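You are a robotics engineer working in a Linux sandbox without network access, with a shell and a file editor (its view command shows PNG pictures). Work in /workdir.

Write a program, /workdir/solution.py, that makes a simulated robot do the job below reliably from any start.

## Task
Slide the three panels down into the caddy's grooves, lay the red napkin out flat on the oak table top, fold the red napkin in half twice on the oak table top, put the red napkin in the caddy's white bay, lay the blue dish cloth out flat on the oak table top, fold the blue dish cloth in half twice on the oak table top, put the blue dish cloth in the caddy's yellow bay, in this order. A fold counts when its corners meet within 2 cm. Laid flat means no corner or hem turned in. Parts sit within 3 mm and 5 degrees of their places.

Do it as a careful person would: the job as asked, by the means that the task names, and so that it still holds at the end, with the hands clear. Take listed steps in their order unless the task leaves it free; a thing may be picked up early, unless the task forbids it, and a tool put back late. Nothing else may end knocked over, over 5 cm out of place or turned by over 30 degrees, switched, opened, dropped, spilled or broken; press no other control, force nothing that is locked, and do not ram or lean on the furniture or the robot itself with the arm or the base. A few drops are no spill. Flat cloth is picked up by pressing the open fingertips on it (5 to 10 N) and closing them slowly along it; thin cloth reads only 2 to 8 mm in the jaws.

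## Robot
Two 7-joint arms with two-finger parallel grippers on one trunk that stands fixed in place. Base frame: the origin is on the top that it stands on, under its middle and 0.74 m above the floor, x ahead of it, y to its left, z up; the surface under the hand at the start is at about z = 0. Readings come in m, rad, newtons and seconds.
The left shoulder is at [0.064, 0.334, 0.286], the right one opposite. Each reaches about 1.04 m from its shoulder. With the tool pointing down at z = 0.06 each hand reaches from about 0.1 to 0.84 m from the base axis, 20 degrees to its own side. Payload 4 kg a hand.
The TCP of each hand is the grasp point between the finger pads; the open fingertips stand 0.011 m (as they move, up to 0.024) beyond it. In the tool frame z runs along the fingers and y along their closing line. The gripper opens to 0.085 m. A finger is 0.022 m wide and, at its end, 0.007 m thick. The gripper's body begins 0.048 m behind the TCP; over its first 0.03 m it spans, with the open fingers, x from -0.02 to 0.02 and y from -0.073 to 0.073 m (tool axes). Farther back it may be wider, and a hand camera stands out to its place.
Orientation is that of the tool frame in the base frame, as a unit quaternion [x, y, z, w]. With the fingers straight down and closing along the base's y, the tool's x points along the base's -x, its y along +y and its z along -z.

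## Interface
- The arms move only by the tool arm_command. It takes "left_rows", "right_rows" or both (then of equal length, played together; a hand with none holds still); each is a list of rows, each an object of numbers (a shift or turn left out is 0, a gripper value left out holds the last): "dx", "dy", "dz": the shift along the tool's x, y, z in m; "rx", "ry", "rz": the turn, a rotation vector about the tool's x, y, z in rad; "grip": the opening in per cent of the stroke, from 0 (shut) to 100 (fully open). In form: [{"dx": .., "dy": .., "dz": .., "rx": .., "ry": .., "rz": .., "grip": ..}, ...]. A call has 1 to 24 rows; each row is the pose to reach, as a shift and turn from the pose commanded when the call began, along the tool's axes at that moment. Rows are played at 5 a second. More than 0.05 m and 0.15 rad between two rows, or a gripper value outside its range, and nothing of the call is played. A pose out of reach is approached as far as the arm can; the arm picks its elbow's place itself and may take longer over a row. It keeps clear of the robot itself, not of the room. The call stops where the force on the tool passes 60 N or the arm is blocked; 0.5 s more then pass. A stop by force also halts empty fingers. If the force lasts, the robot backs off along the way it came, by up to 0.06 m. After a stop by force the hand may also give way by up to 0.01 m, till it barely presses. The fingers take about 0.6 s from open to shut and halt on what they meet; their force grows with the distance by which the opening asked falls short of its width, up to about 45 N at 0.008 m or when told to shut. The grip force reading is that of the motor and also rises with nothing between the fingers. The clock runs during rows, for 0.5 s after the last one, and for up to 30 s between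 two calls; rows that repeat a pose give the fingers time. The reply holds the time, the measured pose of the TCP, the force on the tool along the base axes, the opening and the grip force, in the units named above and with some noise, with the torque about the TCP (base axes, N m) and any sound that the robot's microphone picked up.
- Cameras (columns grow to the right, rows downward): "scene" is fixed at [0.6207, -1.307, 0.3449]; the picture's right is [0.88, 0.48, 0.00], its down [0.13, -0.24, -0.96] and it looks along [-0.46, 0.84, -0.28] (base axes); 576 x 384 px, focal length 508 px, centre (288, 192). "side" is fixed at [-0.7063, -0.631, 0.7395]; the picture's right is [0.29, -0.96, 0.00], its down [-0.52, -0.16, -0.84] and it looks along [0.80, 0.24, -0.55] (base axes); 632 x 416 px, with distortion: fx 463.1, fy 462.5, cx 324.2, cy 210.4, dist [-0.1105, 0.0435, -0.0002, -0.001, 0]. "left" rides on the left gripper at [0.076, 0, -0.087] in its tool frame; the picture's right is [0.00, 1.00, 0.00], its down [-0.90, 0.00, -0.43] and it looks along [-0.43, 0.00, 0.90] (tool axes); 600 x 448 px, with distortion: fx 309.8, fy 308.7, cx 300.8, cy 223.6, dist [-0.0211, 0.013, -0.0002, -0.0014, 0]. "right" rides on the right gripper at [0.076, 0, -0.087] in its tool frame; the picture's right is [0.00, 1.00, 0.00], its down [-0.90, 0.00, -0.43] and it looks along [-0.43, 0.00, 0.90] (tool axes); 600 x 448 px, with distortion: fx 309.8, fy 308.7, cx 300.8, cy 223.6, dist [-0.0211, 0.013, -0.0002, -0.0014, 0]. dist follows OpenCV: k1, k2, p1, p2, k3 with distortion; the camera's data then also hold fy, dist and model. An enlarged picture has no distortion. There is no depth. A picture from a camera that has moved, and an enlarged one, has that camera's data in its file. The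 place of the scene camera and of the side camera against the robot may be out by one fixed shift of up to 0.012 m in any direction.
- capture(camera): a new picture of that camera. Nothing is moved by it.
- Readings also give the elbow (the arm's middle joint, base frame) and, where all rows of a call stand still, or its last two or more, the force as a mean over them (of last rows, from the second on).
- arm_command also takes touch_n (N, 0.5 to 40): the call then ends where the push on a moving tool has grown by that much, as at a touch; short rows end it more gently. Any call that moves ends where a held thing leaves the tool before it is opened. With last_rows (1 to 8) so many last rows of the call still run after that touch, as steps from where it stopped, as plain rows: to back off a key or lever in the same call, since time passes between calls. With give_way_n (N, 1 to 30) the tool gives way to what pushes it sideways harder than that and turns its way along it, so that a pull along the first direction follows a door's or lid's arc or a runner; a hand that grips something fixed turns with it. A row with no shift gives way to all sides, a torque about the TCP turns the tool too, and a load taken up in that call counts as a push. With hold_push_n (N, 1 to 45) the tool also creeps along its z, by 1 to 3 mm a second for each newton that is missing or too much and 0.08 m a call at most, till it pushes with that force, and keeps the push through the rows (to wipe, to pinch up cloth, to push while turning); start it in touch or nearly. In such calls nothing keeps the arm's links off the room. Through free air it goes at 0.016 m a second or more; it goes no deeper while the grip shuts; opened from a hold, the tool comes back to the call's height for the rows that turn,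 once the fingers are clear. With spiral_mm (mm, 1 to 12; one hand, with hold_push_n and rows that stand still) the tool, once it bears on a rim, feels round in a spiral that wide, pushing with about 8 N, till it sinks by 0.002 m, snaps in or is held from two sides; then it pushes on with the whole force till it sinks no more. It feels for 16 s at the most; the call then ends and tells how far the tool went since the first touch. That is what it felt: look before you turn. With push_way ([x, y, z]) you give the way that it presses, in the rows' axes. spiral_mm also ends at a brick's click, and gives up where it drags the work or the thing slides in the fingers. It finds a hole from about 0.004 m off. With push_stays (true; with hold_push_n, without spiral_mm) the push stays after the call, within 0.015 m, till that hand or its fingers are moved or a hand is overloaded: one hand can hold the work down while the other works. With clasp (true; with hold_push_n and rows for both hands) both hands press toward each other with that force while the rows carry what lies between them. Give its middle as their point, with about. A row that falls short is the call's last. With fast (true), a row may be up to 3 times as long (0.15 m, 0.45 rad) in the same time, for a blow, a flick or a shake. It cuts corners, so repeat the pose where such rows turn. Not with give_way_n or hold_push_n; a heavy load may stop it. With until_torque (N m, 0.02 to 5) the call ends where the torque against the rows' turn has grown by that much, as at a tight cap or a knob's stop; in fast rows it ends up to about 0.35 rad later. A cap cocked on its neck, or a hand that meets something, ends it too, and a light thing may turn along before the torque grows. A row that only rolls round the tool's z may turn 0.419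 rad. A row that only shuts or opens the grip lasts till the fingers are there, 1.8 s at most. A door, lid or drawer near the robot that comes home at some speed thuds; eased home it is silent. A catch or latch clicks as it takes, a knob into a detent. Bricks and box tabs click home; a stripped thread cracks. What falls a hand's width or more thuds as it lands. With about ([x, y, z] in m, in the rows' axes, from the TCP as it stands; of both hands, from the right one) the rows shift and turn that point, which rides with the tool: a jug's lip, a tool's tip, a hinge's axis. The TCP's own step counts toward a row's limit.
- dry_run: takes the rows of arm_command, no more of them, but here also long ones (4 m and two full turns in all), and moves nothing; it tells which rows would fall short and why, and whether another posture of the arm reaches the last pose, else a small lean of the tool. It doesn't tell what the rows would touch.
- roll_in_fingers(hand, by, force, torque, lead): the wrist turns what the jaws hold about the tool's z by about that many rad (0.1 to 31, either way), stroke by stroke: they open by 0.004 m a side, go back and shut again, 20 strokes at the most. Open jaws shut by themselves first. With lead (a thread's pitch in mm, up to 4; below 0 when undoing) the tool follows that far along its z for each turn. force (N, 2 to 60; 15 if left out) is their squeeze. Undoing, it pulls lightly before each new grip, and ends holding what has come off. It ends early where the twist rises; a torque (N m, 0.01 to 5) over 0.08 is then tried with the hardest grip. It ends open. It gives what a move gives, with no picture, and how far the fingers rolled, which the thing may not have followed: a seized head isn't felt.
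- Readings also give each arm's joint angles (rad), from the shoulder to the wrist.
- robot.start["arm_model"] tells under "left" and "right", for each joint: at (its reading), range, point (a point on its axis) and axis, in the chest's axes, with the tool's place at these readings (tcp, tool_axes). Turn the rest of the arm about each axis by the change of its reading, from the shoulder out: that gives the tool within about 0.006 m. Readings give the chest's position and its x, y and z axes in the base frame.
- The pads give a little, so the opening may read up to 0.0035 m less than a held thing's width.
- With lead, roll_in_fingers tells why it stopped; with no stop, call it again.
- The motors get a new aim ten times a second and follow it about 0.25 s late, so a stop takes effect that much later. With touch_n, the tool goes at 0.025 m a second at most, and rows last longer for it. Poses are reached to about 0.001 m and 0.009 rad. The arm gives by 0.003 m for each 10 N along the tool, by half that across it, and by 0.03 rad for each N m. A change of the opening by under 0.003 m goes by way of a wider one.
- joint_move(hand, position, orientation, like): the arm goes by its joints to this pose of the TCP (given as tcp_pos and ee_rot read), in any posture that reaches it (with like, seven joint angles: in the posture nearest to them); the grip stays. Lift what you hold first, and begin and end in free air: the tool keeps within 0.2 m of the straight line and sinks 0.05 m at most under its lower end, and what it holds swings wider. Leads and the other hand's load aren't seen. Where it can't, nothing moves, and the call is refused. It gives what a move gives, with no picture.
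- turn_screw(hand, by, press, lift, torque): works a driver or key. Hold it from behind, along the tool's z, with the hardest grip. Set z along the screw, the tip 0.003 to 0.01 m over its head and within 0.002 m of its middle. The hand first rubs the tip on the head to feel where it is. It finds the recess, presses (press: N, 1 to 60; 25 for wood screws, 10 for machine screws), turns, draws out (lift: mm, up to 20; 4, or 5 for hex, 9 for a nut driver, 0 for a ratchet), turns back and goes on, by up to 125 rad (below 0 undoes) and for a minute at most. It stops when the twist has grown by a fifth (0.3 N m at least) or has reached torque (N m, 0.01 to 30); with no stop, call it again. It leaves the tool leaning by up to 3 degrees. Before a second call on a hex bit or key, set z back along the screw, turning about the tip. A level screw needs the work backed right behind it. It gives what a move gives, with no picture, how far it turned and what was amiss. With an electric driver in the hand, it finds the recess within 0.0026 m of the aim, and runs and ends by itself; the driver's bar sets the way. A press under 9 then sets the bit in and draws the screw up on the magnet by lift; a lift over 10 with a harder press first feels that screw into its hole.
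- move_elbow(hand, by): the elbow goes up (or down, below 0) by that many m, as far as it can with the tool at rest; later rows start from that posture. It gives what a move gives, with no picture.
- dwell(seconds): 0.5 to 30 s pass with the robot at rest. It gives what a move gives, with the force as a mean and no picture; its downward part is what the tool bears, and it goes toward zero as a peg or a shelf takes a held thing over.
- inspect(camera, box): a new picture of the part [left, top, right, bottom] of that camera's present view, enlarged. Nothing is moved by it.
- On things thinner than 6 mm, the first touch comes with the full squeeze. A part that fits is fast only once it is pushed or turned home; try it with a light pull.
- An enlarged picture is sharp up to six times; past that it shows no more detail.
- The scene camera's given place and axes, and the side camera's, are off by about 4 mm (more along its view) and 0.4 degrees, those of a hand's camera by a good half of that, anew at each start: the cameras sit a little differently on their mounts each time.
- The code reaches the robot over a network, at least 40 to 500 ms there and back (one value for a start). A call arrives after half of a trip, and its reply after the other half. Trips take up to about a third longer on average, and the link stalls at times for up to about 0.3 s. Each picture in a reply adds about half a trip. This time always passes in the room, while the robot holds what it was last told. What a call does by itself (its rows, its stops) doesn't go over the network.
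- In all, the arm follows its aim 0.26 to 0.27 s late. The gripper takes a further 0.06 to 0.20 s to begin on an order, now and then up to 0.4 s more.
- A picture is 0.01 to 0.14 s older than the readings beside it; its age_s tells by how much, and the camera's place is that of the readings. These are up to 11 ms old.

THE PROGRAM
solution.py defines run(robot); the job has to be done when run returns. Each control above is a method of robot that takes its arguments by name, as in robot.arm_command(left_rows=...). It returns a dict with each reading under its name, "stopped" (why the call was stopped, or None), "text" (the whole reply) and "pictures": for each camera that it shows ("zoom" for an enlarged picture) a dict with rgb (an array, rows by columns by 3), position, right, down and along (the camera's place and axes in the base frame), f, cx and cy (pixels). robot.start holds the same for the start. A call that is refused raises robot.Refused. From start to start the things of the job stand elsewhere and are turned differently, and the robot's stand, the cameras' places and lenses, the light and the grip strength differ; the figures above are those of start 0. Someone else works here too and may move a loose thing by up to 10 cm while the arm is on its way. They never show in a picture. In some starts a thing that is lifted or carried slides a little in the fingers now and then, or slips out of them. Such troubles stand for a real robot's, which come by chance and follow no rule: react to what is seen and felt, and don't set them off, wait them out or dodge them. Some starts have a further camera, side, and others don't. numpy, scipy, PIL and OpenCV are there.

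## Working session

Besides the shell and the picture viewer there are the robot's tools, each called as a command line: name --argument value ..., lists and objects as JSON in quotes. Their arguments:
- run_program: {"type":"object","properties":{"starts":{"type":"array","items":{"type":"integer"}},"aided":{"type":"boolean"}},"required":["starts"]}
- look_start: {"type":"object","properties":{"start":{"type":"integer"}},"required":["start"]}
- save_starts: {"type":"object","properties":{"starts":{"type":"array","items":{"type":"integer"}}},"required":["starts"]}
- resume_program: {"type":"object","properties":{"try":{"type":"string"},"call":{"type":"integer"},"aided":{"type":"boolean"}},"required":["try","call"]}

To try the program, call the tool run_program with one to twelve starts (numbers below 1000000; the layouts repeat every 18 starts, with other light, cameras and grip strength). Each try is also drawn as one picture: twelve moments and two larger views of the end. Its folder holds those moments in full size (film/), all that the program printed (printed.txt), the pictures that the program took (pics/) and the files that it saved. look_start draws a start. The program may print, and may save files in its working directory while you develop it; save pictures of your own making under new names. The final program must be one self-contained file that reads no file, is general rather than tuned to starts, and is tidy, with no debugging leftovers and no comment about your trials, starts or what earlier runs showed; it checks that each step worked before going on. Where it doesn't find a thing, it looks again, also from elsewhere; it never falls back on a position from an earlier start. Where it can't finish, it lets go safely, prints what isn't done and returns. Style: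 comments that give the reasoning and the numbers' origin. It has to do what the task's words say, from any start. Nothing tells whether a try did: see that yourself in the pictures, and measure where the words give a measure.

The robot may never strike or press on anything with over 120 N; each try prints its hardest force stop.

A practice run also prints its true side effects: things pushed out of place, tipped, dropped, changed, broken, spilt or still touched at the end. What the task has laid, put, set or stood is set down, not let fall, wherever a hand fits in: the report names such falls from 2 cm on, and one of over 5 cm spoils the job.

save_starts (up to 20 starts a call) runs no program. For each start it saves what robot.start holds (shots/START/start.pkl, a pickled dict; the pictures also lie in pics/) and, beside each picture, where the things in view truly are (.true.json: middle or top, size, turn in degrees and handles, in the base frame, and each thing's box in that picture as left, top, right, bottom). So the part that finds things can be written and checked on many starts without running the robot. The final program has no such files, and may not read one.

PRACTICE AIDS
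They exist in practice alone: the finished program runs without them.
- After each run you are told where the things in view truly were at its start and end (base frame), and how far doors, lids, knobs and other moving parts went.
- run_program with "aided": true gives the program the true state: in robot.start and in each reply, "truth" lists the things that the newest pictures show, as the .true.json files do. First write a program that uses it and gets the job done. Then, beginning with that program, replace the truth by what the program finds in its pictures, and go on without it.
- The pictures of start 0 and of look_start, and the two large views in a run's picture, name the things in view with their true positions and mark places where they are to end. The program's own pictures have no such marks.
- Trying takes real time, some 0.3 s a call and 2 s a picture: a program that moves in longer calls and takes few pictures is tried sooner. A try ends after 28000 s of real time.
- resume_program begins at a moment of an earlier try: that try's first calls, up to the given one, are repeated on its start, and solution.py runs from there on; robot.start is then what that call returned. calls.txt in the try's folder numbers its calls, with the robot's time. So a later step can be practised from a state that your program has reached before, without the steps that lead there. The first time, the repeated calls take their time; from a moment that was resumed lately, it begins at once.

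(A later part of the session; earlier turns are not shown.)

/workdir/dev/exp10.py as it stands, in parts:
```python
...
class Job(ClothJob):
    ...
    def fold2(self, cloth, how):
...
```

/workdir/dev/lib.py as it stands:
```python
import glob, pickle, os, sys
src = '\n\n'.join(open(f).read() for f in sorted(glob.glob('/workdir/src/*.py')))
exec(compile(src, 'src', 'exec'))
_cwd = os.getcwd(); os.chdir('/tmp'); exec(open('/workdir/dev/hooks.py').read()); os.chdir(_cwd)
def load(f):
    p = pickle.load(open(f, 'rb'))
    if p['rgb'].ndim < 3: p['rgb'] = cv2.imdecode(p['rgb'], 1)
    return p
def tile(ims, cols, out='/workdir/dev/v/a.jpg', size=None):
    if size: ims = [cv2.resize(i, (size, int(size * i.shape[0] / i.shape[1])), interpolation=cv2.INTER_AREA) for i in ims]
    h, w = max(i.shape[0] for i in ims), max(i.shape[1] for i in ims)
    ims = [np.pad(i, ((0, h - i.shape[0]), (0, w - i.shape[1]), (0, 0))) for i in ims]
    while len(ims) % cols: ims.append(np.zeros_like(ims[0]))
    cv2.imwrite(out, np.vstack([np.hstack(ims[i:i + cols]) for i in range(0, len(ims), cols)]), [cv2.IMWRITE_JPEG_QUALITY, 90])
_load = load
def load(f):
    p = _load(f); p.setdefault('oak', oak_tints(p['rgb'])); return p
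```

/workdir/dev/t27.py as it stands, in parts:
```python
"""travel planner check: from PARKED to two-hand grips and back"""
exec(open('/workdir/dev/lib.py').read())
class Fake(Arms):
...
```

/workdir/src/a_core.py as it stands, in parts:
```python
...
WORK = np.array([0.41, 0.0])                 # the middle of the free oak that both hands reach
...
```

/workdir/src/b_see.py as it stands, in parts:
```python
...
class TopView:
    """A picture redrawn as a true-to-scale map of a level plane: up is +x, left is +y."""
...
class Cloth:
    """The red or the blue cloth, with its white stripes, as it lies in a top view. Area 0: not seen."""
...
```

run_program --starts '[60,61,62,63,64,65,66,67,68,69,70,71]'

```text
start 60: the program ran to its end; ended at 145 s after 54 calls; force stops 0; side effects: linen napkin is still touched; picture: runs/022_start60/film.png
truly, at the start (base frame, m): linen caddy middle [0.199, -0.524, 0.02], turned -83.0 degrees; caddy panel middle [0.097, -0.75, 0.043], turned -6.0 degrees; caddy panel middle [0.092, -0.795, 0.043], turned -6.0 degrees; caddy panel middle [0.087, -0.841, 0.043], turned -6.0 degrees; red napkin middle [0.336, 0.238, 0.016]; oak table top top [0.33, -0.28, 0.0], turned 90.0 degrees; caddy's white bay top [0.102, -0.536, 0.008], turned -83.0 degrees; blue dish cloth middle [0.331, -0.828, 0.02]; caddy's yellow bay top [0.295, -0.512, 0.008], turned -83.0 degrees
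truly, at the end (base frame, m): linen caddy middle [0.199, -0.524, 0.02], turned -83.0 degrees; caddy panel middle [0.097, -0.75, 0.043], turned -6.0 degrees; caddy panel middle [0.092, -0.795, 0.043], turned -6.0 degrees; caddy panel middle [0.087, -0.841, 0.043], turned -6.0 degrees; red napkin middle [0.425, -0.061, 0.015]; oak table top top [0.33, -0.28, 0.0], turned 90.0 degrees; caddy's white bay top [0.102, -0.536, 0.008], turned -83.0 degrees; blue dish cloth middle [0.331, -0.828, 0.02]; caddy's yellow bay top [0.295, -0.512, 0.008], turned -83.0 degrees
same trouble
EXC <run_path>.Trouble: the arms would meet

start 61: the program ran to its end; ended at 185 s after 71 calls; force stops 0; side effects: linen napkin is still touched; picture: runs/022_start61/film.png
truly, at the start (base frame, m): linen caddy middle [0.2, -0.545, 0.02], turned -90.0 degrees; caddy panel middle [0.069, -0.743, 0.043], turned 7.0 degrees; caddy panel middle [0.075, -0.789, 0.043], turned 7.0 degrees; caddy panel middle [0.081, -0.834, 0.043], turned 7.0 degrees; red napkin middle [0.372, 0.271, 0.013]; oak table top top [0.33, -0.28, 0.0], turned 90.0 degrees; caddy's white bay top [0.102, -0.544, 0.008], turned -90.0 degrees; blue dish cloth middle [0.347, -0.848, 0.022]; caddy's yellow bay top [0.297, -0.545, 0.008], turned -90.0 degrees
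truly, at the end (base frame, m): linen caddy middle [0.2, -0.545, 0.02], turned -90.0 degrees; caddy panel middle [0.069, -0.743, 0.043], turned 7.0 degrees; caddy panel middle [0.075, -0.789, 0.043], turned 7.0 degrees; caddy panel middle [0.081, -0.834, 0.043], turned 7.0 degrees; red napkin middle [0.408, -0.197, 0.208]; oak table top top [0.33, -0.28, 0.0], turned 90.0 degrees; caddy's white bay top [0.102, -0.544, 0.008], turned -90.0 degrees; blue dish cloth middle [0.347, -0.848, 0.022]; caddy's yellow bay top [0.297, -0.545, 0.008], turned -90.0 degrees
truly, parts that move: white praline box inner wall turns from 90 (shut) to 0 (open) degrees: 0 at the start, 0 to 0 on the way, 0 at the end; white praline box wall top turns from 90 (shut) to 0 (open) degrees: -0 at the start, -0 to -0 on the way, -0 at the end; white praline box front wall turns from 90 (shut) to 0 (open) degrees: -0 at the start, -0 to -0 on the way, -0 at the end; white praline box right side turns from 90 (shut) to 0 (open) degrees: 0 at the start, 0 to 0 on the way, 0 at the end; white praline box right front ear turns from 90 (shut) to 0 (open) degrees: -0 at the start, -0 to -0 on the way, -0 at the end
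same trouble
EXC <run_path>.Trouble: the arms would meet

start 62: the program ran to its end; ended at 64 s after 27 calls; force stops 0; side effects: linen napkin is still touched; picture: runs/022_start62/film.png
truly, at the start (base frame, m): linen caddy middle [0.185, -0.554, 0.02], turned -88.0 degrees; caddy panel middle [0.076, -0.759, 0.043], turned 9.0 degrees; caddy panel middle [0.083, -0.804, 0.043], turned 9.0 degrees; caddy panel middle [0.091, -0.85, 0.043], turned 9.0 degrees; red napkin middle [0.336, 0.287, 0.014]; oak table top top [0.33, -0.28, 0.0], turned 90.0 degrees; caddy's white bay top [0.088, -0.558, 0.008], turned -88.0 degrees; blue dish cloth middle [0.361, -0.831, 0.015]; caddy's yellow bay top [0.283, -0.55, 0.008], turned -88.0 degrees
truly, at the end (base frame, m): linen caddy middle [0.185, -0.554, 0.02], turned -88.0 degrees; caddy panel middle [0.076, -0.759, 0.043], turned 9.0 degrees; caddy panel middle [0.083, -0.804, 0.043], turned 9.0 degrees; caddy panel middle [0.091, -0.85, 0.043], turned 9.0 degrees; red napkin middle [0.426, -0.2, 0.27]; oak table top top [0.33, -0.28, 0.0], turned 90.0 degrees; caddy's white bay top [0.088, -0.558, 0.008], turned -88.0 degrees; blue dish cloth middle [0.361, -0.831, 0.015]; caddy's yellow bay top [0.283, -0.55, 0.008], turned -88.0 degrees
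truly, parts that move: door lever turns from 0 (shut) to 40 (open) degrees: -0 at the start, -0 to -0 on the way, -0 at the end
same trouble
EXC <run_path>.Trouble: the arms would meet

start 63: the program ran to its end; ended at 181 s after 72 calls; force stops 0; side effects: linen napkin is still touched; picture: runs/022_start63/film.png
truly, at the start (base frame, m): linen caddy middle [0.173, -0.564, 0.02], turned -86.0 degrees; caddy panel middle [0.054, -0.779, 0.043], turned 1.0 degrees; caddy panel middle [0.055, -0.825, 0.043], turned 1.0 degrees; caddy panel middle [0.056, -0.871, 0.043], turned 1.0 degrees; red napkin middle [0.415, 0.24, 0.015]; oak table top top [0.33, -0.28, 0.0], turned 90.0 degrees; caddy's white bay top [0.076, -0.571, 0.008], turned -86.0 degrees; blue dish cloth middle [0.315, -0.845, 0.018]; caddy's yellow bay top [0.271, -0.558, 0.008], turned -86.0 degrees
truly, at the end (base frame, m): linen caddy middle [0.173, -0.564, 0.02], turned -86.0 degrees; caddy panel middle [0.054, -0.779, 0.043], turned 1.0 degrees; caddy panel middle [0.055, -0.825, 0.043], turned 1.0 degrees; caddy panel middle [0.056, -0.871, 0.043], turned 1.0 degrees; red napkin middle [0.426, -0.193, 0.272]; oak table top top [0.33, -0.28, 0.0], turned 90.0 degrees; caddy's white bay top [0.076, -0.571, 0.008], turned -86.0 degrees; blue dish cloth middle [0.315, -0.845, 0.018]; caddy's yellow bay top [0.271, -0.558, 0.008], turned -86.0 degrees
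truly, parts that move: white praline box front wall turns from 90 (shut) to 0 (open) degrees: -0 at the start, -0 to -0 on the way, -0 at the end; white praline box wall top turns from 90 (shut) to 0 (open) degrees: -0 at the start, -0 to -0 on the way, -0 at the end; white praline box inner wall turns from 90 (shut) to 0 (open) degrees: 0 at the start, 0 to 0 on the way, 0 at the end; white praline box right front ear turns from 90 (shut) to 0 (open) degrees: -0 at the start, -0 to -0 on the way, -0 at the end; white praline box right back ear turns from 90 (shut) to 0 (open) degrees: 0 at the start, 0 to 0 on the way, 0 at the end; white praline box right side turns from 90 (shut) to 0 (open) degrees: 0 at the start, 0 to 0 on the way, 0 at the end; white praline box back wall turns from 90 (shut) to 0 (open) degrees: -0 at the start, -0 to -0 on the way, -0 at the end
same trouble
EXC <run_path>.Trouble: the arms would meet

start 64: the program ran to its end; ended at 223 s after 84 calls; force stops 0; side effects: linen napkin is still touched; picture: runs/022_start64/film.png
truly, at the start (base frame, m): linen caddy middle [0.192, -0.543, 0.02], turned -89.0 degrees; caddy panel middle [0.09, -0.777, 0.043], turned -13.0 degrees; caddy panel middle [0.08, -0.822, 0.043], turned -13.0 degrees; caddy panel middle [0.069, -0.867, 0.043], turned -13.0 degrees; red napkin middle [0.359, 0.245, 0.013]; oak table top top [0.33, -0.28, 0.0], turned 90.0 degrees; caddy's white bay top [0.095, -0.545, 0.008], turned -89.0 degrees; blue dish cloth middle [0.346, -0.815, 0.021]; caddy's yellow bay top [0.29, -0.542, 0.008], turned -89.0 degrees
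truly, at the end (base frame, m): linen caddy middle [0.192, -0.543, 0.02], turned -89.0 degrees; caddy panel middle [0.09, -0.777, 0.043], turned -13.0 degrees; caddy panel middle [0.08, -0.822, 0.043], turned -13.0 degrees; caddy panel middle [0.069, -0.867, 0.043], turned -13.0 degrees; red napkin middle [0.406, -0.173, 0.295]; oak table top top [0.33, -0.28, 0.0], turned 90.0 degrees; caddy's white bay top [0.095, -0.545, 0.008], turned -89.0 degrees; blue dish cloth middle [0.346, -0.815, 0.021]; caddy's yellow bay top [0.29, -0.542, 0.008], turned -89.0 degrees
truly, parts that move: door lever turns from 0 (shut) to 40 (open) degrees: -0 at the start, -0 to -0 on the way, -0 at the end
same trouble
EXC <run_path>.Trouble: the arms would meet

start 65: the program ran to its end; ended at 194 s after 70 calls; force stops 0; side effects: linen napkin is still touched; picture: runs/022_start65/film.png
truly, at the start (base frame, m): linen caddy middle [0.185, -0.557, 0.02], turned -88.0 degrees; caddy panel middle [0.09, -0.786, 0.043], turned -18.0 degrees; caddy panel middle [0.076, -0.83, 0.043], turned -18.0 degrees; caddy panel middle [0.062, -0.874, 0.043], turned -18.0 degrees; red napkin middle [0.364, 0.288, 0.015]; oak table top top [0.33, -0.28, 0.0], turned 90.0 degrees; caddy's white bay top [0.087, -0.561, 0.008], turned -88.0 degrees; blue dish cloth middle [0.39, -0.848, 0.019]; caddy's yellow bay top [0.282, -0.554, 0.008], turned -88.0 degrees
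truly, at the end (base frame, m): linen caddy middle [0.185, -0.557, 0.02], turned -88.0 degrees; caddy panel middle [0.09, -0.786, 0.043], turned -18.0 degrees; caddy panel middle [0.076, -0.83, 0.043], turned -18.0 degrees; caddy panel middle [0.062, -0.874, 0.043], turned -18.0 degrees; red napkin middle [0.407, -0.198, 0.228]; oak table top top [0.33, -0.28, 0.0], turned 90.0 degrees; caddy's white bay top [0.087, -0.561, 0.008], turned -88.0 degrees; blue dish cloth middle [0.39, -0.848, 0.019]; caddy's yellow bay top [0.282, -0.554, 0.008], turned -88.0 degrees
truly, parts that move: white praline box left side turns from 90 (shut) to 0 (open) degrees: 0 at the start, 0 to 0 on the way, 0 at the end; white praline box front wall turns from 90 (shut) to 0 (open) degrees: -0 at the start, -0 to -0 on the way, -0 at the end; white praline box wall top turns from 90 (shut) to 0 (open) degrees: -0 at the start, -0 to -0 on the way, -0 at the end; white praline box right front ear turns from 90 (shut) to 0 (open) degrees: -0 at the start, -0 to -0 on the way, -0 at the end; white praline box inner wall turns from 90 (shut) to 0 (open) degrees: 0 at the start, 0 to 0 on the way, 0 at the end
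same trouble
EXC <run_path>.Trouble: the arms would meet

start 66: the program ran to its end; ended at 163 s after 60 calls; force stops 0; side effects: linen napkin is still touched; picture: runs/022_start66/film.png
truly, at the start (base frame, m): linen caddy middle [0.197, -0.573, 0.02], turned -85.0 degrees; caddy panel middle [0.065, -0.765, 0.043], turned -4.0 degrees; caddy panel middle [0.062, -0.811, 0.043], turned -4.0 degrees; caddy panel middle [0.059, -0.856, 0.043], turned -4.0 degrees; red napkin middle [0.396, 0.182, 0.012]; oak table top top [0.33, -0.28, 0.0], turned 90.0 degrees; caddy's white bay top [0.1, -0.581, 0.008], turned -85.0 degrees; blue dish cloth middle [0.322, -0.874, 0.015]; caddy's yellow bay top [0.294, -0.565, 0.008], turned -85.0 degrees
truly, at the end (base frame, m): linen caddy middle [0.197, -0.573, 0.02], turned -85.0 degrees; caddy panel middle [0.065, -0.765, 0.043], turned -4.0 degrees; caddy panel middle [0.062, -0.811, 0.043], turned -4.0 degrees; caddy panel middle [0.059, -0.856, 0.043], turned -4.0 degrees; red napkin middle [0.41, -0.202, 0.248]; oak table top top [0.33, -0.28, 0.0], turned 90.0 degrees; caddy's white bay top [0.1, -0.581, 0.008], turned -85.0 degrees; blue dish cloth middle [0.322, -0.874, 0.015]; caddy's yellow bay top [0.294, -0.565, 0.008], turned -85.0 degrees
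same trouble
EXC <run_path>.Trouble: the arms would meet

start 67: the program ran to its end; ended at 238 s after 84 calls; force stops 0; side effects: linen napkin is still touched; picture: runs/022_start67/film.png
truly, at the start (base frame, m): linen caddy middle [0.209, -0.55, 0.02], turned -83.0 degrees; caddy panel middle [0.077, -0.779, 0.043], turned 4.0 degrees; caddy panel middle [0.08, -0.825, 0.043], turned 4.0 degrees; caddy panel middle [0.083, -0.871, 0.043], turned 4.0 degrees; red napkin middle [0.396, 0.241, 0.015]; oak table top top [0.33, -0.28, 0.0], turned 90.0 degrees; caddy's white bay top [0.112, -0.562, 0.008], turned -83.0 degrees; blue dish cloth middle [0.331, -0.828, 0.02]; caddy's yellow bay top [0.306, -0.538, 0.008], turned -83.0 degrees
truly, at the end (base frame, m): linen caddy middle [0.209, -0.55, 0.02], turned -83.0 degrees; caddy panel middle [0.077, -0.779, 0.043], turned 4.0 degrees; caddy panel middle [0.08, -0.825, 0.043], turned 4.0 degrees; caddy panel middle [0.083, -0.871, 0.043], turned 4.0 degrees; red napkin middle [0.411, -0.213, 0.297]; oak table top top [0.33, -0.28, 0.0], turned 90.0 degrees; caddy's white bay top [0.112, -0.562, 0.008], turned -83.0 degrees; blue dish cloth middle [0.331, -0.828, 0.02]; caddy's yellow bay top [0.306, -0.538, 0.008], turned -83.0 degrees
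truly, parts that move: white praline box front wall turns from 90 (shut) to 0 (open) degrees: -0 at the start, -0 to -0 on the way, -0 at the end; white praline box inner wall turns from 90 (shut) to 0 (open) degrees: 0 at the start, 0 to 0 on the way, 0 at the end; white praline box wall top turns from 90 (shut) to 0 (open) degrees: -0 at the start, -0 to -0 on the way, -0 at the end; white praline box right front ear turns from 90 (shut) to 0 (open) degrees: -0 at the start, -0 to -0 on the way, -0 at the end
same trouble
EXC <run_path>.Trouble: the arms would meet

start 68: the program ran to its end; ended at 70 s after 24 calls; force stops 0; side effects: linen napkin is still touched; picture: runs/022_start68/film.png
truly, at the start (base frame, m): linen caddy middle [0.189, -0.55, 0.02], turned -92.0 degrees; caddy panel middle [0.103, -0.726, 0.043], turned -12.0 degrees; caddy panel middle [0.093, -0.771, 0.043], turned -12.0 degrees; caddy panel middle [0.083, -0.816, 0.043], turned -12.0 degrees; red napkin middle [0.402, 0.253, 0.015]; oak table top top [0.33, -0.28, 0.0], turned 90.0 degrees; caddy's white bay top [0.092, -0.547, 0.008], turned -92.0 degrees; blue dish cloth middle [0.316, -0.839, 0.019]; caddy's yellow bay top [0.287, -0.553, 0.008], turned -92.0 degrees
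truly, at the end (base frame, m): linen caddy middle [0.189, -0.55, 0.02], turned -92.0 degrees; caddy panel middle [0.103, -0.726, 0.043], turned -12.0 degrees; caddy panel middle [0.093, -0.771, 0.043], turned -12.0 degrees; caddy panel middle [0.083, -0.816, 0.043], turned -12.0 degrees; red napkin middle [0.418, -0.058, 0.012]; oak table top top [0.33, -0.28, 0.0], turned 90.0 degrees; caddy's white bay top [0.092, -0.547, 0.008], turned -92.0 degrees; blue dish cloth middle [0.316, -0.839, 0.019]; caddy's yellow bay top [0.287, -0.553, 0.008], turned -92.0 degrees
same trouble
EXC <run_path>.Trouble: the arms would meet

start 69: the program ran to its end; ended at 159 s after 64 calls; force stops 0; side effects: linen napkin is still touched; picture: runs/022_start69/film.png
truly, at the start (base frame, m): linen caddy middle [0.165, -0.578, 0.02], turned -84.0 degrees; caddy panel middle [0.089, -0.768, 0.043], turned -14.0 degrees; caddy panel middle [0.078, -0.813, 0.043], turned -14.0 degrees; caddy panel middle [0.067, -0.858, 0.043], turned -14.0 degrees; red napkin middle [0.377, 0.233, 0.015]; oak table top top [0.33, -0.28, 0.0], turned 90.0 degrees; caddy's white bay top [0.068, -0.587, 0.008], turned -84.0 degrees; blue dish cloth middle [0.369, -0.843, 0.024]; caddy's yellow bay top [0.262, -0.568, 0.008], turned -84.0 degrees
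truly, at the end (base frame, m): linen caddy middle [0.165, -0.578, 0.02], turned -84.0 degrees; caddy panel middle [0.089, -0.768, 0.043], turned -14.0 degrees; caddy panel middle [0.078, -0.813, 0.043], turned -14.0 degrees; caddy panel middle [0.067, -0.858, 0.043], turned -14.0 degrees; red napkin middle [0.419, -0.188, 0.279]; oak table top top [0.33, -0.28, 0.0], turned 90.0 degrees; caddy's white bay top [0.068, -0.587, 0.008], turned -84.0 degrees; blue dish cloth middle [0.369, -0.843, 0.024]; caddy's yellow bay top [0.262, -0.568, 0.008], turned -84.0 degrees
truly, parts that move: white praline box left side turns from 90 (shut) to 0 (open) degrees: 0 at the start, 0 to 0 on the way, 0 at the end; white praline box left front ear turns from 90 (shut) to 0 (open) degrees: -0 at the start, -0 to -0 on the way, -0 at the end; white praline box front wall turns from 90 (shut) to 0 (open) degrees: -0 at the start, -0 to -0 on the way, -0 at the end; white praline box wall top turns from 90 (shut) to 0 (open) degrees: -0 at the start, -0 to -0 on the way, -0 at the end; white praline box right side turns from 90 (shut) to 0 (open) degrees: 0 at the start, 0 to 0 on the way, 0 at the end; white praline box right front ear turns from 90 (shut) to 0 (open) degrees: -0 at the start, -0 to -0 on the way, -0 at the end
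same trouble
EXC <run_path>.Trouble: the arms would meet

start 70: the program ran to its end; ended at 591 s after 215 calls; force stops 0; side effects: linen napkin is still touched; picture: runs/022_start70/film.png
truly, at the start (base frame, m): linen caddy middle [0.244, -0.529, 0.02], turned 94.0 degrees; caddy panel middle [0.063, -0.76, 0.043], turned -5.0 degrees; caddy panel middle [0.059, -0.806, 0.043], turned -5.0 degrees; caddy panel middle [0.054, -0.851, 0.043], turned -5.0 degrees; red napkin middle [0.365, 0.313, 0.015]; oak table top top [0.33, -0.28, 0.0], turned 90.0 degrees; caddy's white bay top [0.341, -0.522, 0.008], turned 94.0 degrees; blue dish cloth middle [0.331, -0.828, 0.02]; caddy's yellow bay top [0.146, -0.535, 0.008], turned 94.0 degrees
truly, at the end (base frame, m): linen caddy middle [0.244, -0.529, 0.02], turned 94.0 degrees; caddy panel middle [0.063, -0.76, 0.043], turned -5.0 degrees; caddy panel middle [0.059, -0.806, 0.043], turned -5.0 degrees; caddy panel middle [0.054, -0.851, 0.043], turned -5.0 degrees; red napkin middle [0.41, 0.216, 0.221]; oak table top top [0.33, -0.28, 0.0], turned 90.0 degrees; caddy's white bay top [0.341, -0.522, 0.008], turned 94.0 degrees; blue dish cloth middle [0.331, -0.828, 0.02]; caddy's yellow bay top [0.146, -0.535, 0.008], turned 94.0 degrees
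truly, parts that move: white praline box front wall turns from 90 (shut) to 0 (open) degrees: -0 at the start, -0 to -0 on the way, -0 at the end; white praline box back wall turns from 90 (shut) to 0 (open) degrees: -0 at the start, -0 to -0 on the way, -0 at the end; white praline box wall top turns from 90 (shut) to 0 (open) degrees: -0 at the start, -0 to -0 on the way, -0 at the end; white praline box inner wall turns from 90 (shut) to 0 (open) degrees: 0 at the start, 0 to 0 on the way, 0 at the end; white praline box right front ear turns from 90 (shut) to 0 (open) degrees: -0 at the start, -0 to -0 on the way, -0 at the end; white praline box right side turns from 90 (shut) to 0 (open) degrees: 0 at the start, 0 to 0 on the way, 0 at the end
same trouble
EXC <run_path>.Trouble: the arms would meet

start 71: the program ran to its end; ended at 68 s after 28 calls; force stops 0; side effects: linen napkin is still touched; picture: runs/022_start71/film.png
truly, at the start (base frame, m): linen caddy middle [0.203, -0.545, 0.02], turned 104.0 degrees; caddy panel middle [0.078, -0.748, 0.043], turned 7.0 degrees; caddy panel middle [0.084, -0.793, 0.043], turned 7.0 degrees; caddy panel middle [0.09, -0.839, 0.043], turned 7.0 degrees; red napkin middle [0.287, 0.281, 0.014]; oak table top top [0.33, -0.28, 0.0], turned 90.0 degrees; caddy's white bay top [0.298, -0.521, 0.008], turned 104.0 degrees; blue dish cloth middle [0.331, -0.828, 0.02]; caddy's yellow bay top [0.109, -0.569, 0.008], turned 104.0 degrees
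truly, at the end (base frame, m): linen caddy middle [0.203, -0.545, 0.02], turned 104.0 degrees; caddy panel middle [0.078, -0.748, 0.043], turned 7.0 degrees; caddy panel middle [0.084, -0.793, 0.043], turned 7.0 degrees; caddy panel middle [0.09, -0.839, 0.043], turned 7.0 degrees; red napkin middle [0.411, -0.192, 0.264]; oak table top top [0.33, -0.28, 0.0], turned 90.0 degrees; caddy's white bay top [0.298, -0.521, 0.008], turned 104.0 degrees; blue dish cloth middle [0.331, -0.828, 0.02]; caddy's yellow bay top [0.109, -0.569, 0.008], turned 104.0 degrees
truly, parts that move: door lever turns from 0 (shut) to 40 (open) degrees: -0 at the start, -0 to -0 on the way, -0 at the end
same trouble
EXC <run_path>.Trouble: the arms would meet
```

```bash
cd /workdir; for s in 60 62 68 71 64; do echo == $s; grep -v '^ *File\|^  ' runs/022_start$s/log.txt | cut -c1-170 | grep -B7 -A1 -m1 "would meet"; done; cat runs/022_*/log.txt | grep "PINCH\|FIX" | cut -d' ' -f3- | sort
```

```text
== 60
#34 t=89 GRIP 1.9 3.2
#42 t=112 RESULT 007_redspread folds -1 A491 
#46 t=127 pinched real=311 l [0.285, 0.118, 0.026] w0.0022 F[0.5, -1.6, 7.2] j-0.1 | r [0.46, 0.002, 0.025] w0.0012 F[-2.9, -0.3, 7.5] j-1.2
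#46 t=127 PINCH D 2.2 1.2 force [8.1, 1.3]
#47 t=127 GRIP 2.2 1.2
#49 t=134 TROUBLE a corner has slipped
#49 t=134  real=340 l [0.228, 0.169, 0.346] w0.0020 F[0.0, -0.1, -0.1] j-0.3 | r [0.23, -0.17, 0.347] w0.0009 F[-0.2, 0.2, 0.0] j-2.1
#51 t=140 TROUBLE the arms would meet
#51 t=140  real=354 l [0.41, 0.2, 0.398] w0.0020 F[-0.8, -0.4, -1.1] j-0.1 | r [0.418, -0.3, 0.301] w0.0295 F[-0.8, 0.1, 1.4] j-1.8
== 62
#5 t=16 UNTWIST right [0.831, -0.637, 1.281, 1.501, 0.429, 1.868, 1.908]
#6 t=22 UNTWISTED [-1.166, 0.105, 0.12, 1.47, -0.099, 1.749, 2.691]
#11 t=29 PANELS DONE
#17 t=42 RESULT 005_red folds -1 A210 
#21 t=55 pinched real=83 l [0.381, 0.46, 0.301] w0.0854 F[0.5, -0.3, 1.4] j0.6 | r [0.277, 0.219, 0.026] w0.0021 F[0.2, 0.0, 7.3] j-0.8
#23 t=60 TROUBLE the arms would meet
#23 t=60  real=104 l [0.4, 0.24, 0.3] w0.0854 F[-0.5, -0.2, -0.3] j0.3 | r [0.409, -0.201, 0.4] w0.0021 F[0.0, -0.9, 0.5] j-1.2
== 68
#5 t=17 UNTWIST right [0.899, -0.73, 1.166, 1.517, 0.49, 1.922, 1.747]
#6 t=23 UNTWISTED [-1.164, 0.084, 0.098, 1.494, -0.096, 1.74, 2.67]
#11 t=32 PANELS DONE
#17 t=46 RESULT 005_red folds -1 A242 
#21 t=61 pinched real=96 l [0.345, 0.197, 0.025] w0.0029 F[-1.0, -0.1, 6.5] j0.2 | r [0.421, -0.302, 0.298] w0.0854 F[0.7, 0.1, 0.4] j-1.0
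#24 t=70 TROUBLE the arms would meet
#24 t=70  real=126 l [0.413, -0.181, 0.029] w0.0029 F[0.9, 0.2, 0.6] j0.3 | r [0.42, -0.3, 0.301] w0.0854 F[0.7, -0.1, -0.1] j-1.0
== 71
#5 t=15 UNTWIST right [0.785, -0.487, 1.405, 1.515, 0.302, 1.789, 2.046]
#6 t=21 UNTWISTED [-1.18, 0.094, 0.04, 1.482, -0.098, 1.744, 2.628]
#11 t=28 PANELS DONE
#15 t=40 UNTWIST left [0.89, -0.335, 0.607, 1.461, 0.002, 1.888, 1.265]
#16 t=43 UNTWISTED [-0.098, -0.206, 0.056, 1.436, -0.199, 1.936, 1.655]
#18 t=44 RESULT 005_red folds -1 A242 
#22 t=59 pinched real=101 l [0.379, 0.461, 0.301] w0.0852 F[-0.1, -0.4, -0.2] j0.2 | r [0.197, 0.25, 0.026] w0.0043 F[-1.5, -1.2, 6.3] j-0.6
#24 t=65 TROUBLE the arms would meet
#24 t=65  real=124 l [0.399, 0.24, 0.3] w0.0852 F[-0.1, -0.5, -0.1] j-0.1 | r [0.41, -0.201, 0.399] w0.0025 F[-0.3, -0.1, -0.6] j-0.9
== 64
#51 t=145 pinched real=364 l [0.284, 0.09, 0.025] w0.0023 F[-0.2, -0.1, 6.8] j-0.0 | r [0.496, 0.039, 0.025] w0.0008 F[-0.6, -0.3, 6.6] j-0.6
#51 t=145 PINCH C 2.3 0.8 force [4.4, 1.7]
#51 t=145 GRIP 2.3 0.8
#53 t=153 TROUBLE a corner has slipped
#53 t=153  real=388 l [0.23, 0.17, 0.345] w0.0023 F[-0.4, 0.6, -1.1] j0.0 | r [0.23, -0.169, 0.346] w0.0003 F[-0.1, -0.4, 0.6] j-0.5
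#61 t=169 RESULT 013_red folds -1 A215 
#65 t=186 pinched real=465 l [0.381, 0.461, 0.3] w0.0848 F[-0.3, 0.1, -0.4] j0.4 | r [0.295, 0.238, 0.026] w0.0027 F[-0.9, -0.1, 7.0] j-0.2
#67 t=193 TROUBLE the arms would meet
#67 t=193  real=489 l [0.4, 0.241, 0.299] w0.0848 F[0.8, 0.2, -0.3] j0.1 | r [0.409, -0.2, 0.4] w0.0027 F[-0.3, -0.7, -0.6] j-0.1
FIX A rise 0 4.4 1.3
FIX A twist 0 4.4 1.9
FIX A twist 0 5.1 2.1
FIX C again 0 12.9 4.5
FIX C rise 1 4.5 2.4
PINCH A 1.6 1.4 force [31.7, 31.7]
PINCH A 1.8 1.7 force [31.5, 32.3]
PINCH A 2.8 2.1 force [19.6, 19.2]
PINCH A 4.4 1.5 force [7.2, 31.6]
PINCH A 5.1 4.4 force [3.2, 4.2]
PINCH B 1.6 2.5 force [31.2, 4.8]
PINCH B 1.9 1.9 force [33.3, 33.3]
PINCH B 1.9 3.5 force [38.0, 5.9]
PINCH B 2.1 3.6 force [4.4, 6.1]
PINCH B 2.2 2.1 force [5.4, 4.6]
PINCH B 2.3 2.7 force [4.3, 5.7]
PINCH B 2.6 1.8 force [4.9, 10.6]
PINCH B 3.0 2.2 force [3.3, 3.5]
PINCH B 3.4 2.4 force [6.1, 10.2]
PINCH C 0.0 1.9 force [30.7, 18.8]
PINCH C 0.0 2.1 force [0.7, 15.9]
PINCH C 0.0 2.3 force [27.1, 33.7]
PINCH C 0.0 2.8 force [18.6, 5.3]
PINCH C 0.1 2.2 force [1.2, 4.9]
PINCH C 1.5 2.6 force [1.7, 3.3]
PINCH C 1.8 2.6 force [25.2, 3.6]
PINCH C 1.9 3.2 force [28.6, 6.2]
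PINCH C 2.3 0.8 force [4.4, 1.7]
PINCH C 2.5 1.8 force [10.2, 0.6]
PINCH C 2.7 3.6 force [24.7, 4.1]
PINCH C 2.9 12.9 force [6.2, 28.0]
PINCH D 0.0 2.1 force [1.1, 6.3]
PINCH D 0.9 2.5 force [1.1, 3.5]
PINCH D 1.2 0.2 force [11.5, 6.7]
PINCH D 1.5 1.6 force [1.3, 1.4]
PINCH D 1.9 0.0 force [7.7, 1.4]
PINCH D 1.9 0.1 force [13.3, 1.0]
PINCH D 2.0 2.6 force [43.8, 17.3]
PINCH D 2.2 1.2 force [8.1, 1.3]
```

```bash
cd /workdir; python3 - <<'E'
exec(open('dev/lib.py').read())
ims=[]
for s in (60,61,62,65,71,68):
    for f in sorted(glob.glob(f'runs/021_start{s}/x*_zbay.jpg')):
        im=cv2.imread(f); cv2.putText(im,f'{s}:'+os.path.basename(f)[1:-4],(5,40),0,1.2,(0,255,255),2); ims.append(im)
tile(ims,4,size=480)
E
```

```text
(no output)
```

View /workdir/dev/v/a.jpg

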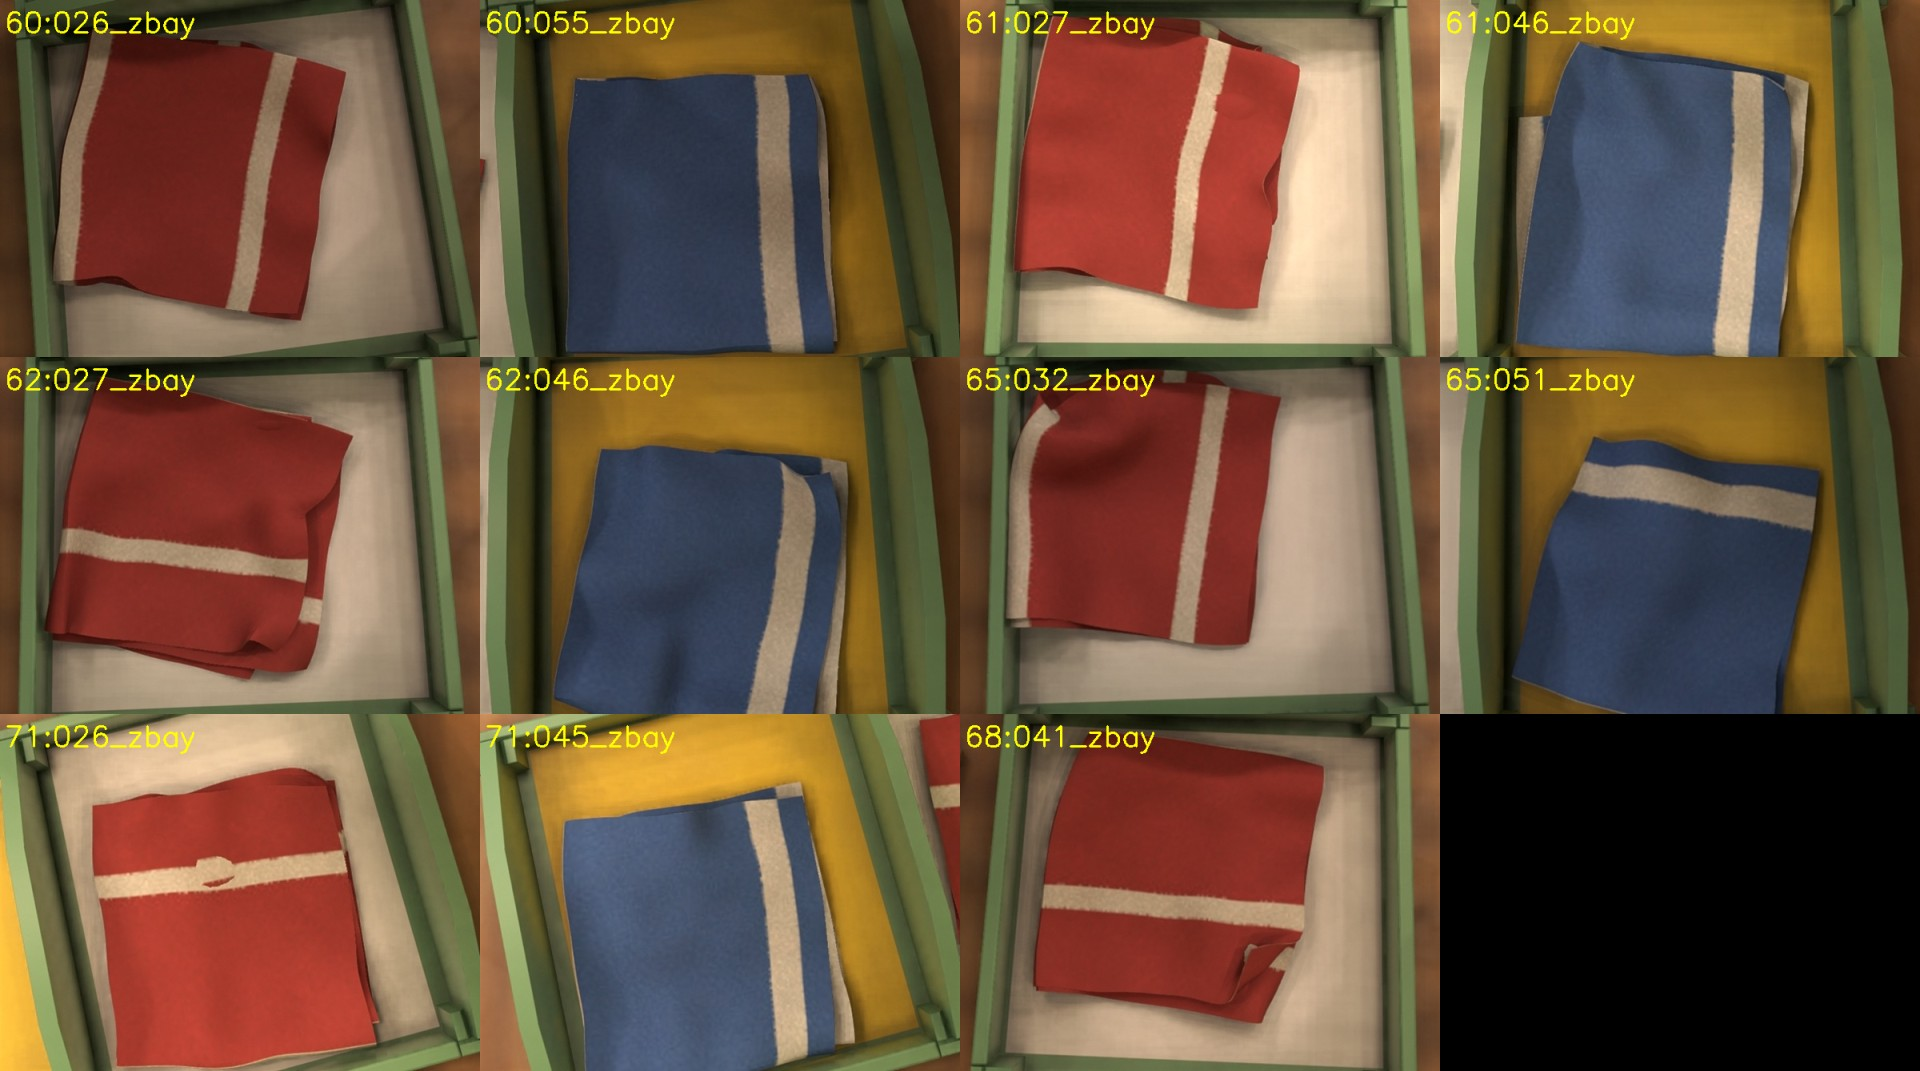

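```bash
cd /workdir; python3 - <<'E'
exec(open('dev/lib.py').read())
ims=[]
for s in (62,68,61):
    fs=sorted(glob.glob(f'runs/021_start{s}/x*.jpg')); i=[k for k,f in enumerate(fs) if 'redfold1' in f][0]
    for f in [fs[i-2]]+fs[i:i+6]:
        im=cv2.imread(f)
        if im.shape[0]==im.shape[1]:
            im=TopView(load(f.replace('/x','/p').replace('.jpg','.pkl')),WORK+(0,0) if 'fold' not in f else WORK+(0.0,0.0),0.17 if 'fold2' not in f else 0.12,scale=0.0005).rgb[:,:,::-1].copy()
        im=cv2.resize(im,(int(300*im.shape[1]/im.shape[0]),300),interpolation=cv2.INTER_AREA)[:, :330]
        cv2.putText(im,f'{s}:'+os.path.basename(f)[1:-4],(5,15),0,0.5,(0,255,255),1); ims.append(im)
tile(ims,7)
E
```

```text
(no output)
```

View /workdir/dev/v/a.jpg

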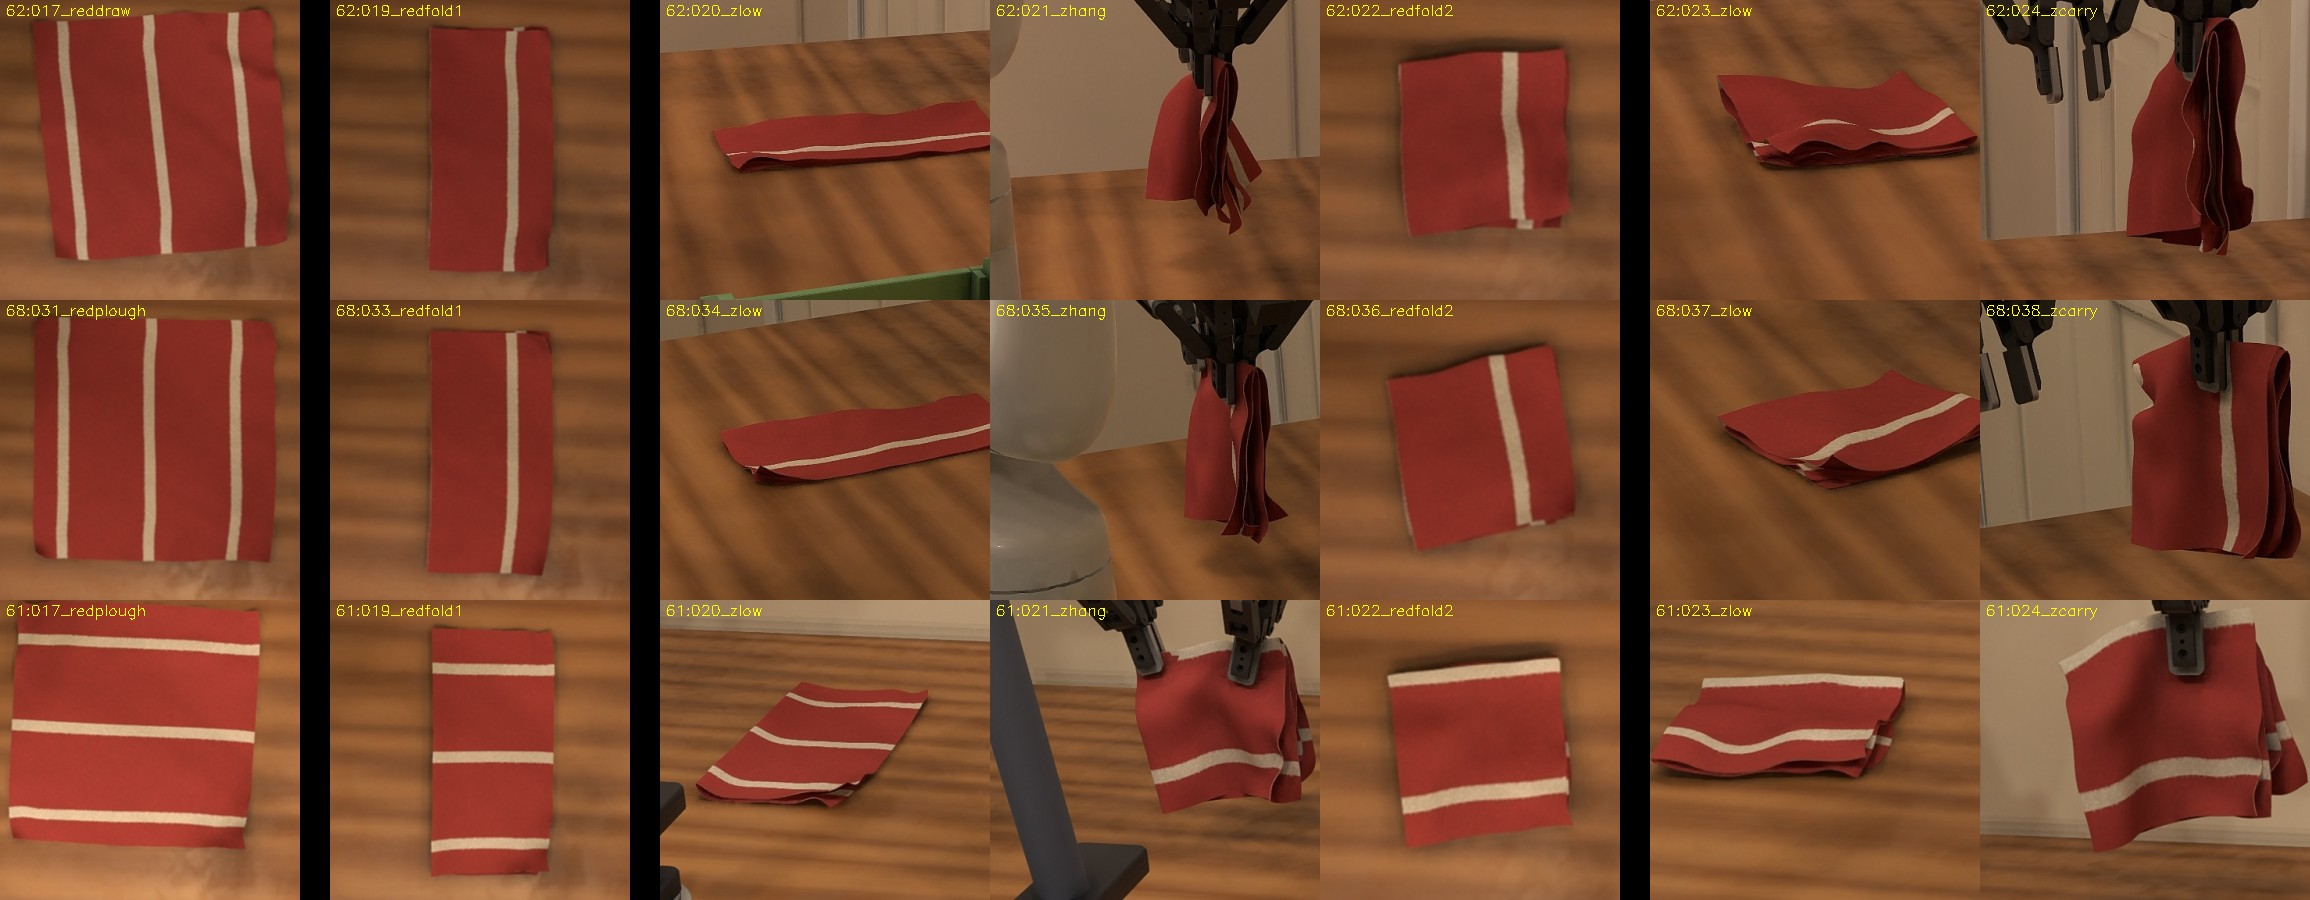

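```bash
cd /workdir; python3 - <<'E'
exec(open('dev/lib.py').read())
import re
ims=[]
for s in (60,61,62,65,67,68,71):
    V=re.findall(r'VARIANT (.*)',open(f'runs/021_start{s}/log.txt').read())
    for f in sorted(glob.glob(f'runs/021_start{s}/p*fold2.pkl')):
        p=load(f); c='red' if 'red' in f else 'blue'; cl=Cloth(TopView(p,WORK,0.27),c)
        im=TopView(p,cl.centre,0.095,scale=0.0005).rgb[:,:,::-1].copy(); im=(255*(im/255.)**0.7).astype(np.uint8)
        cv2.putText(im,f'{s} '+V[c=='blue'],(5,15),0,0.6,(0,255,255),1); ims.append(im)
tile(ims,4)
E
```

```text
(no output)
```

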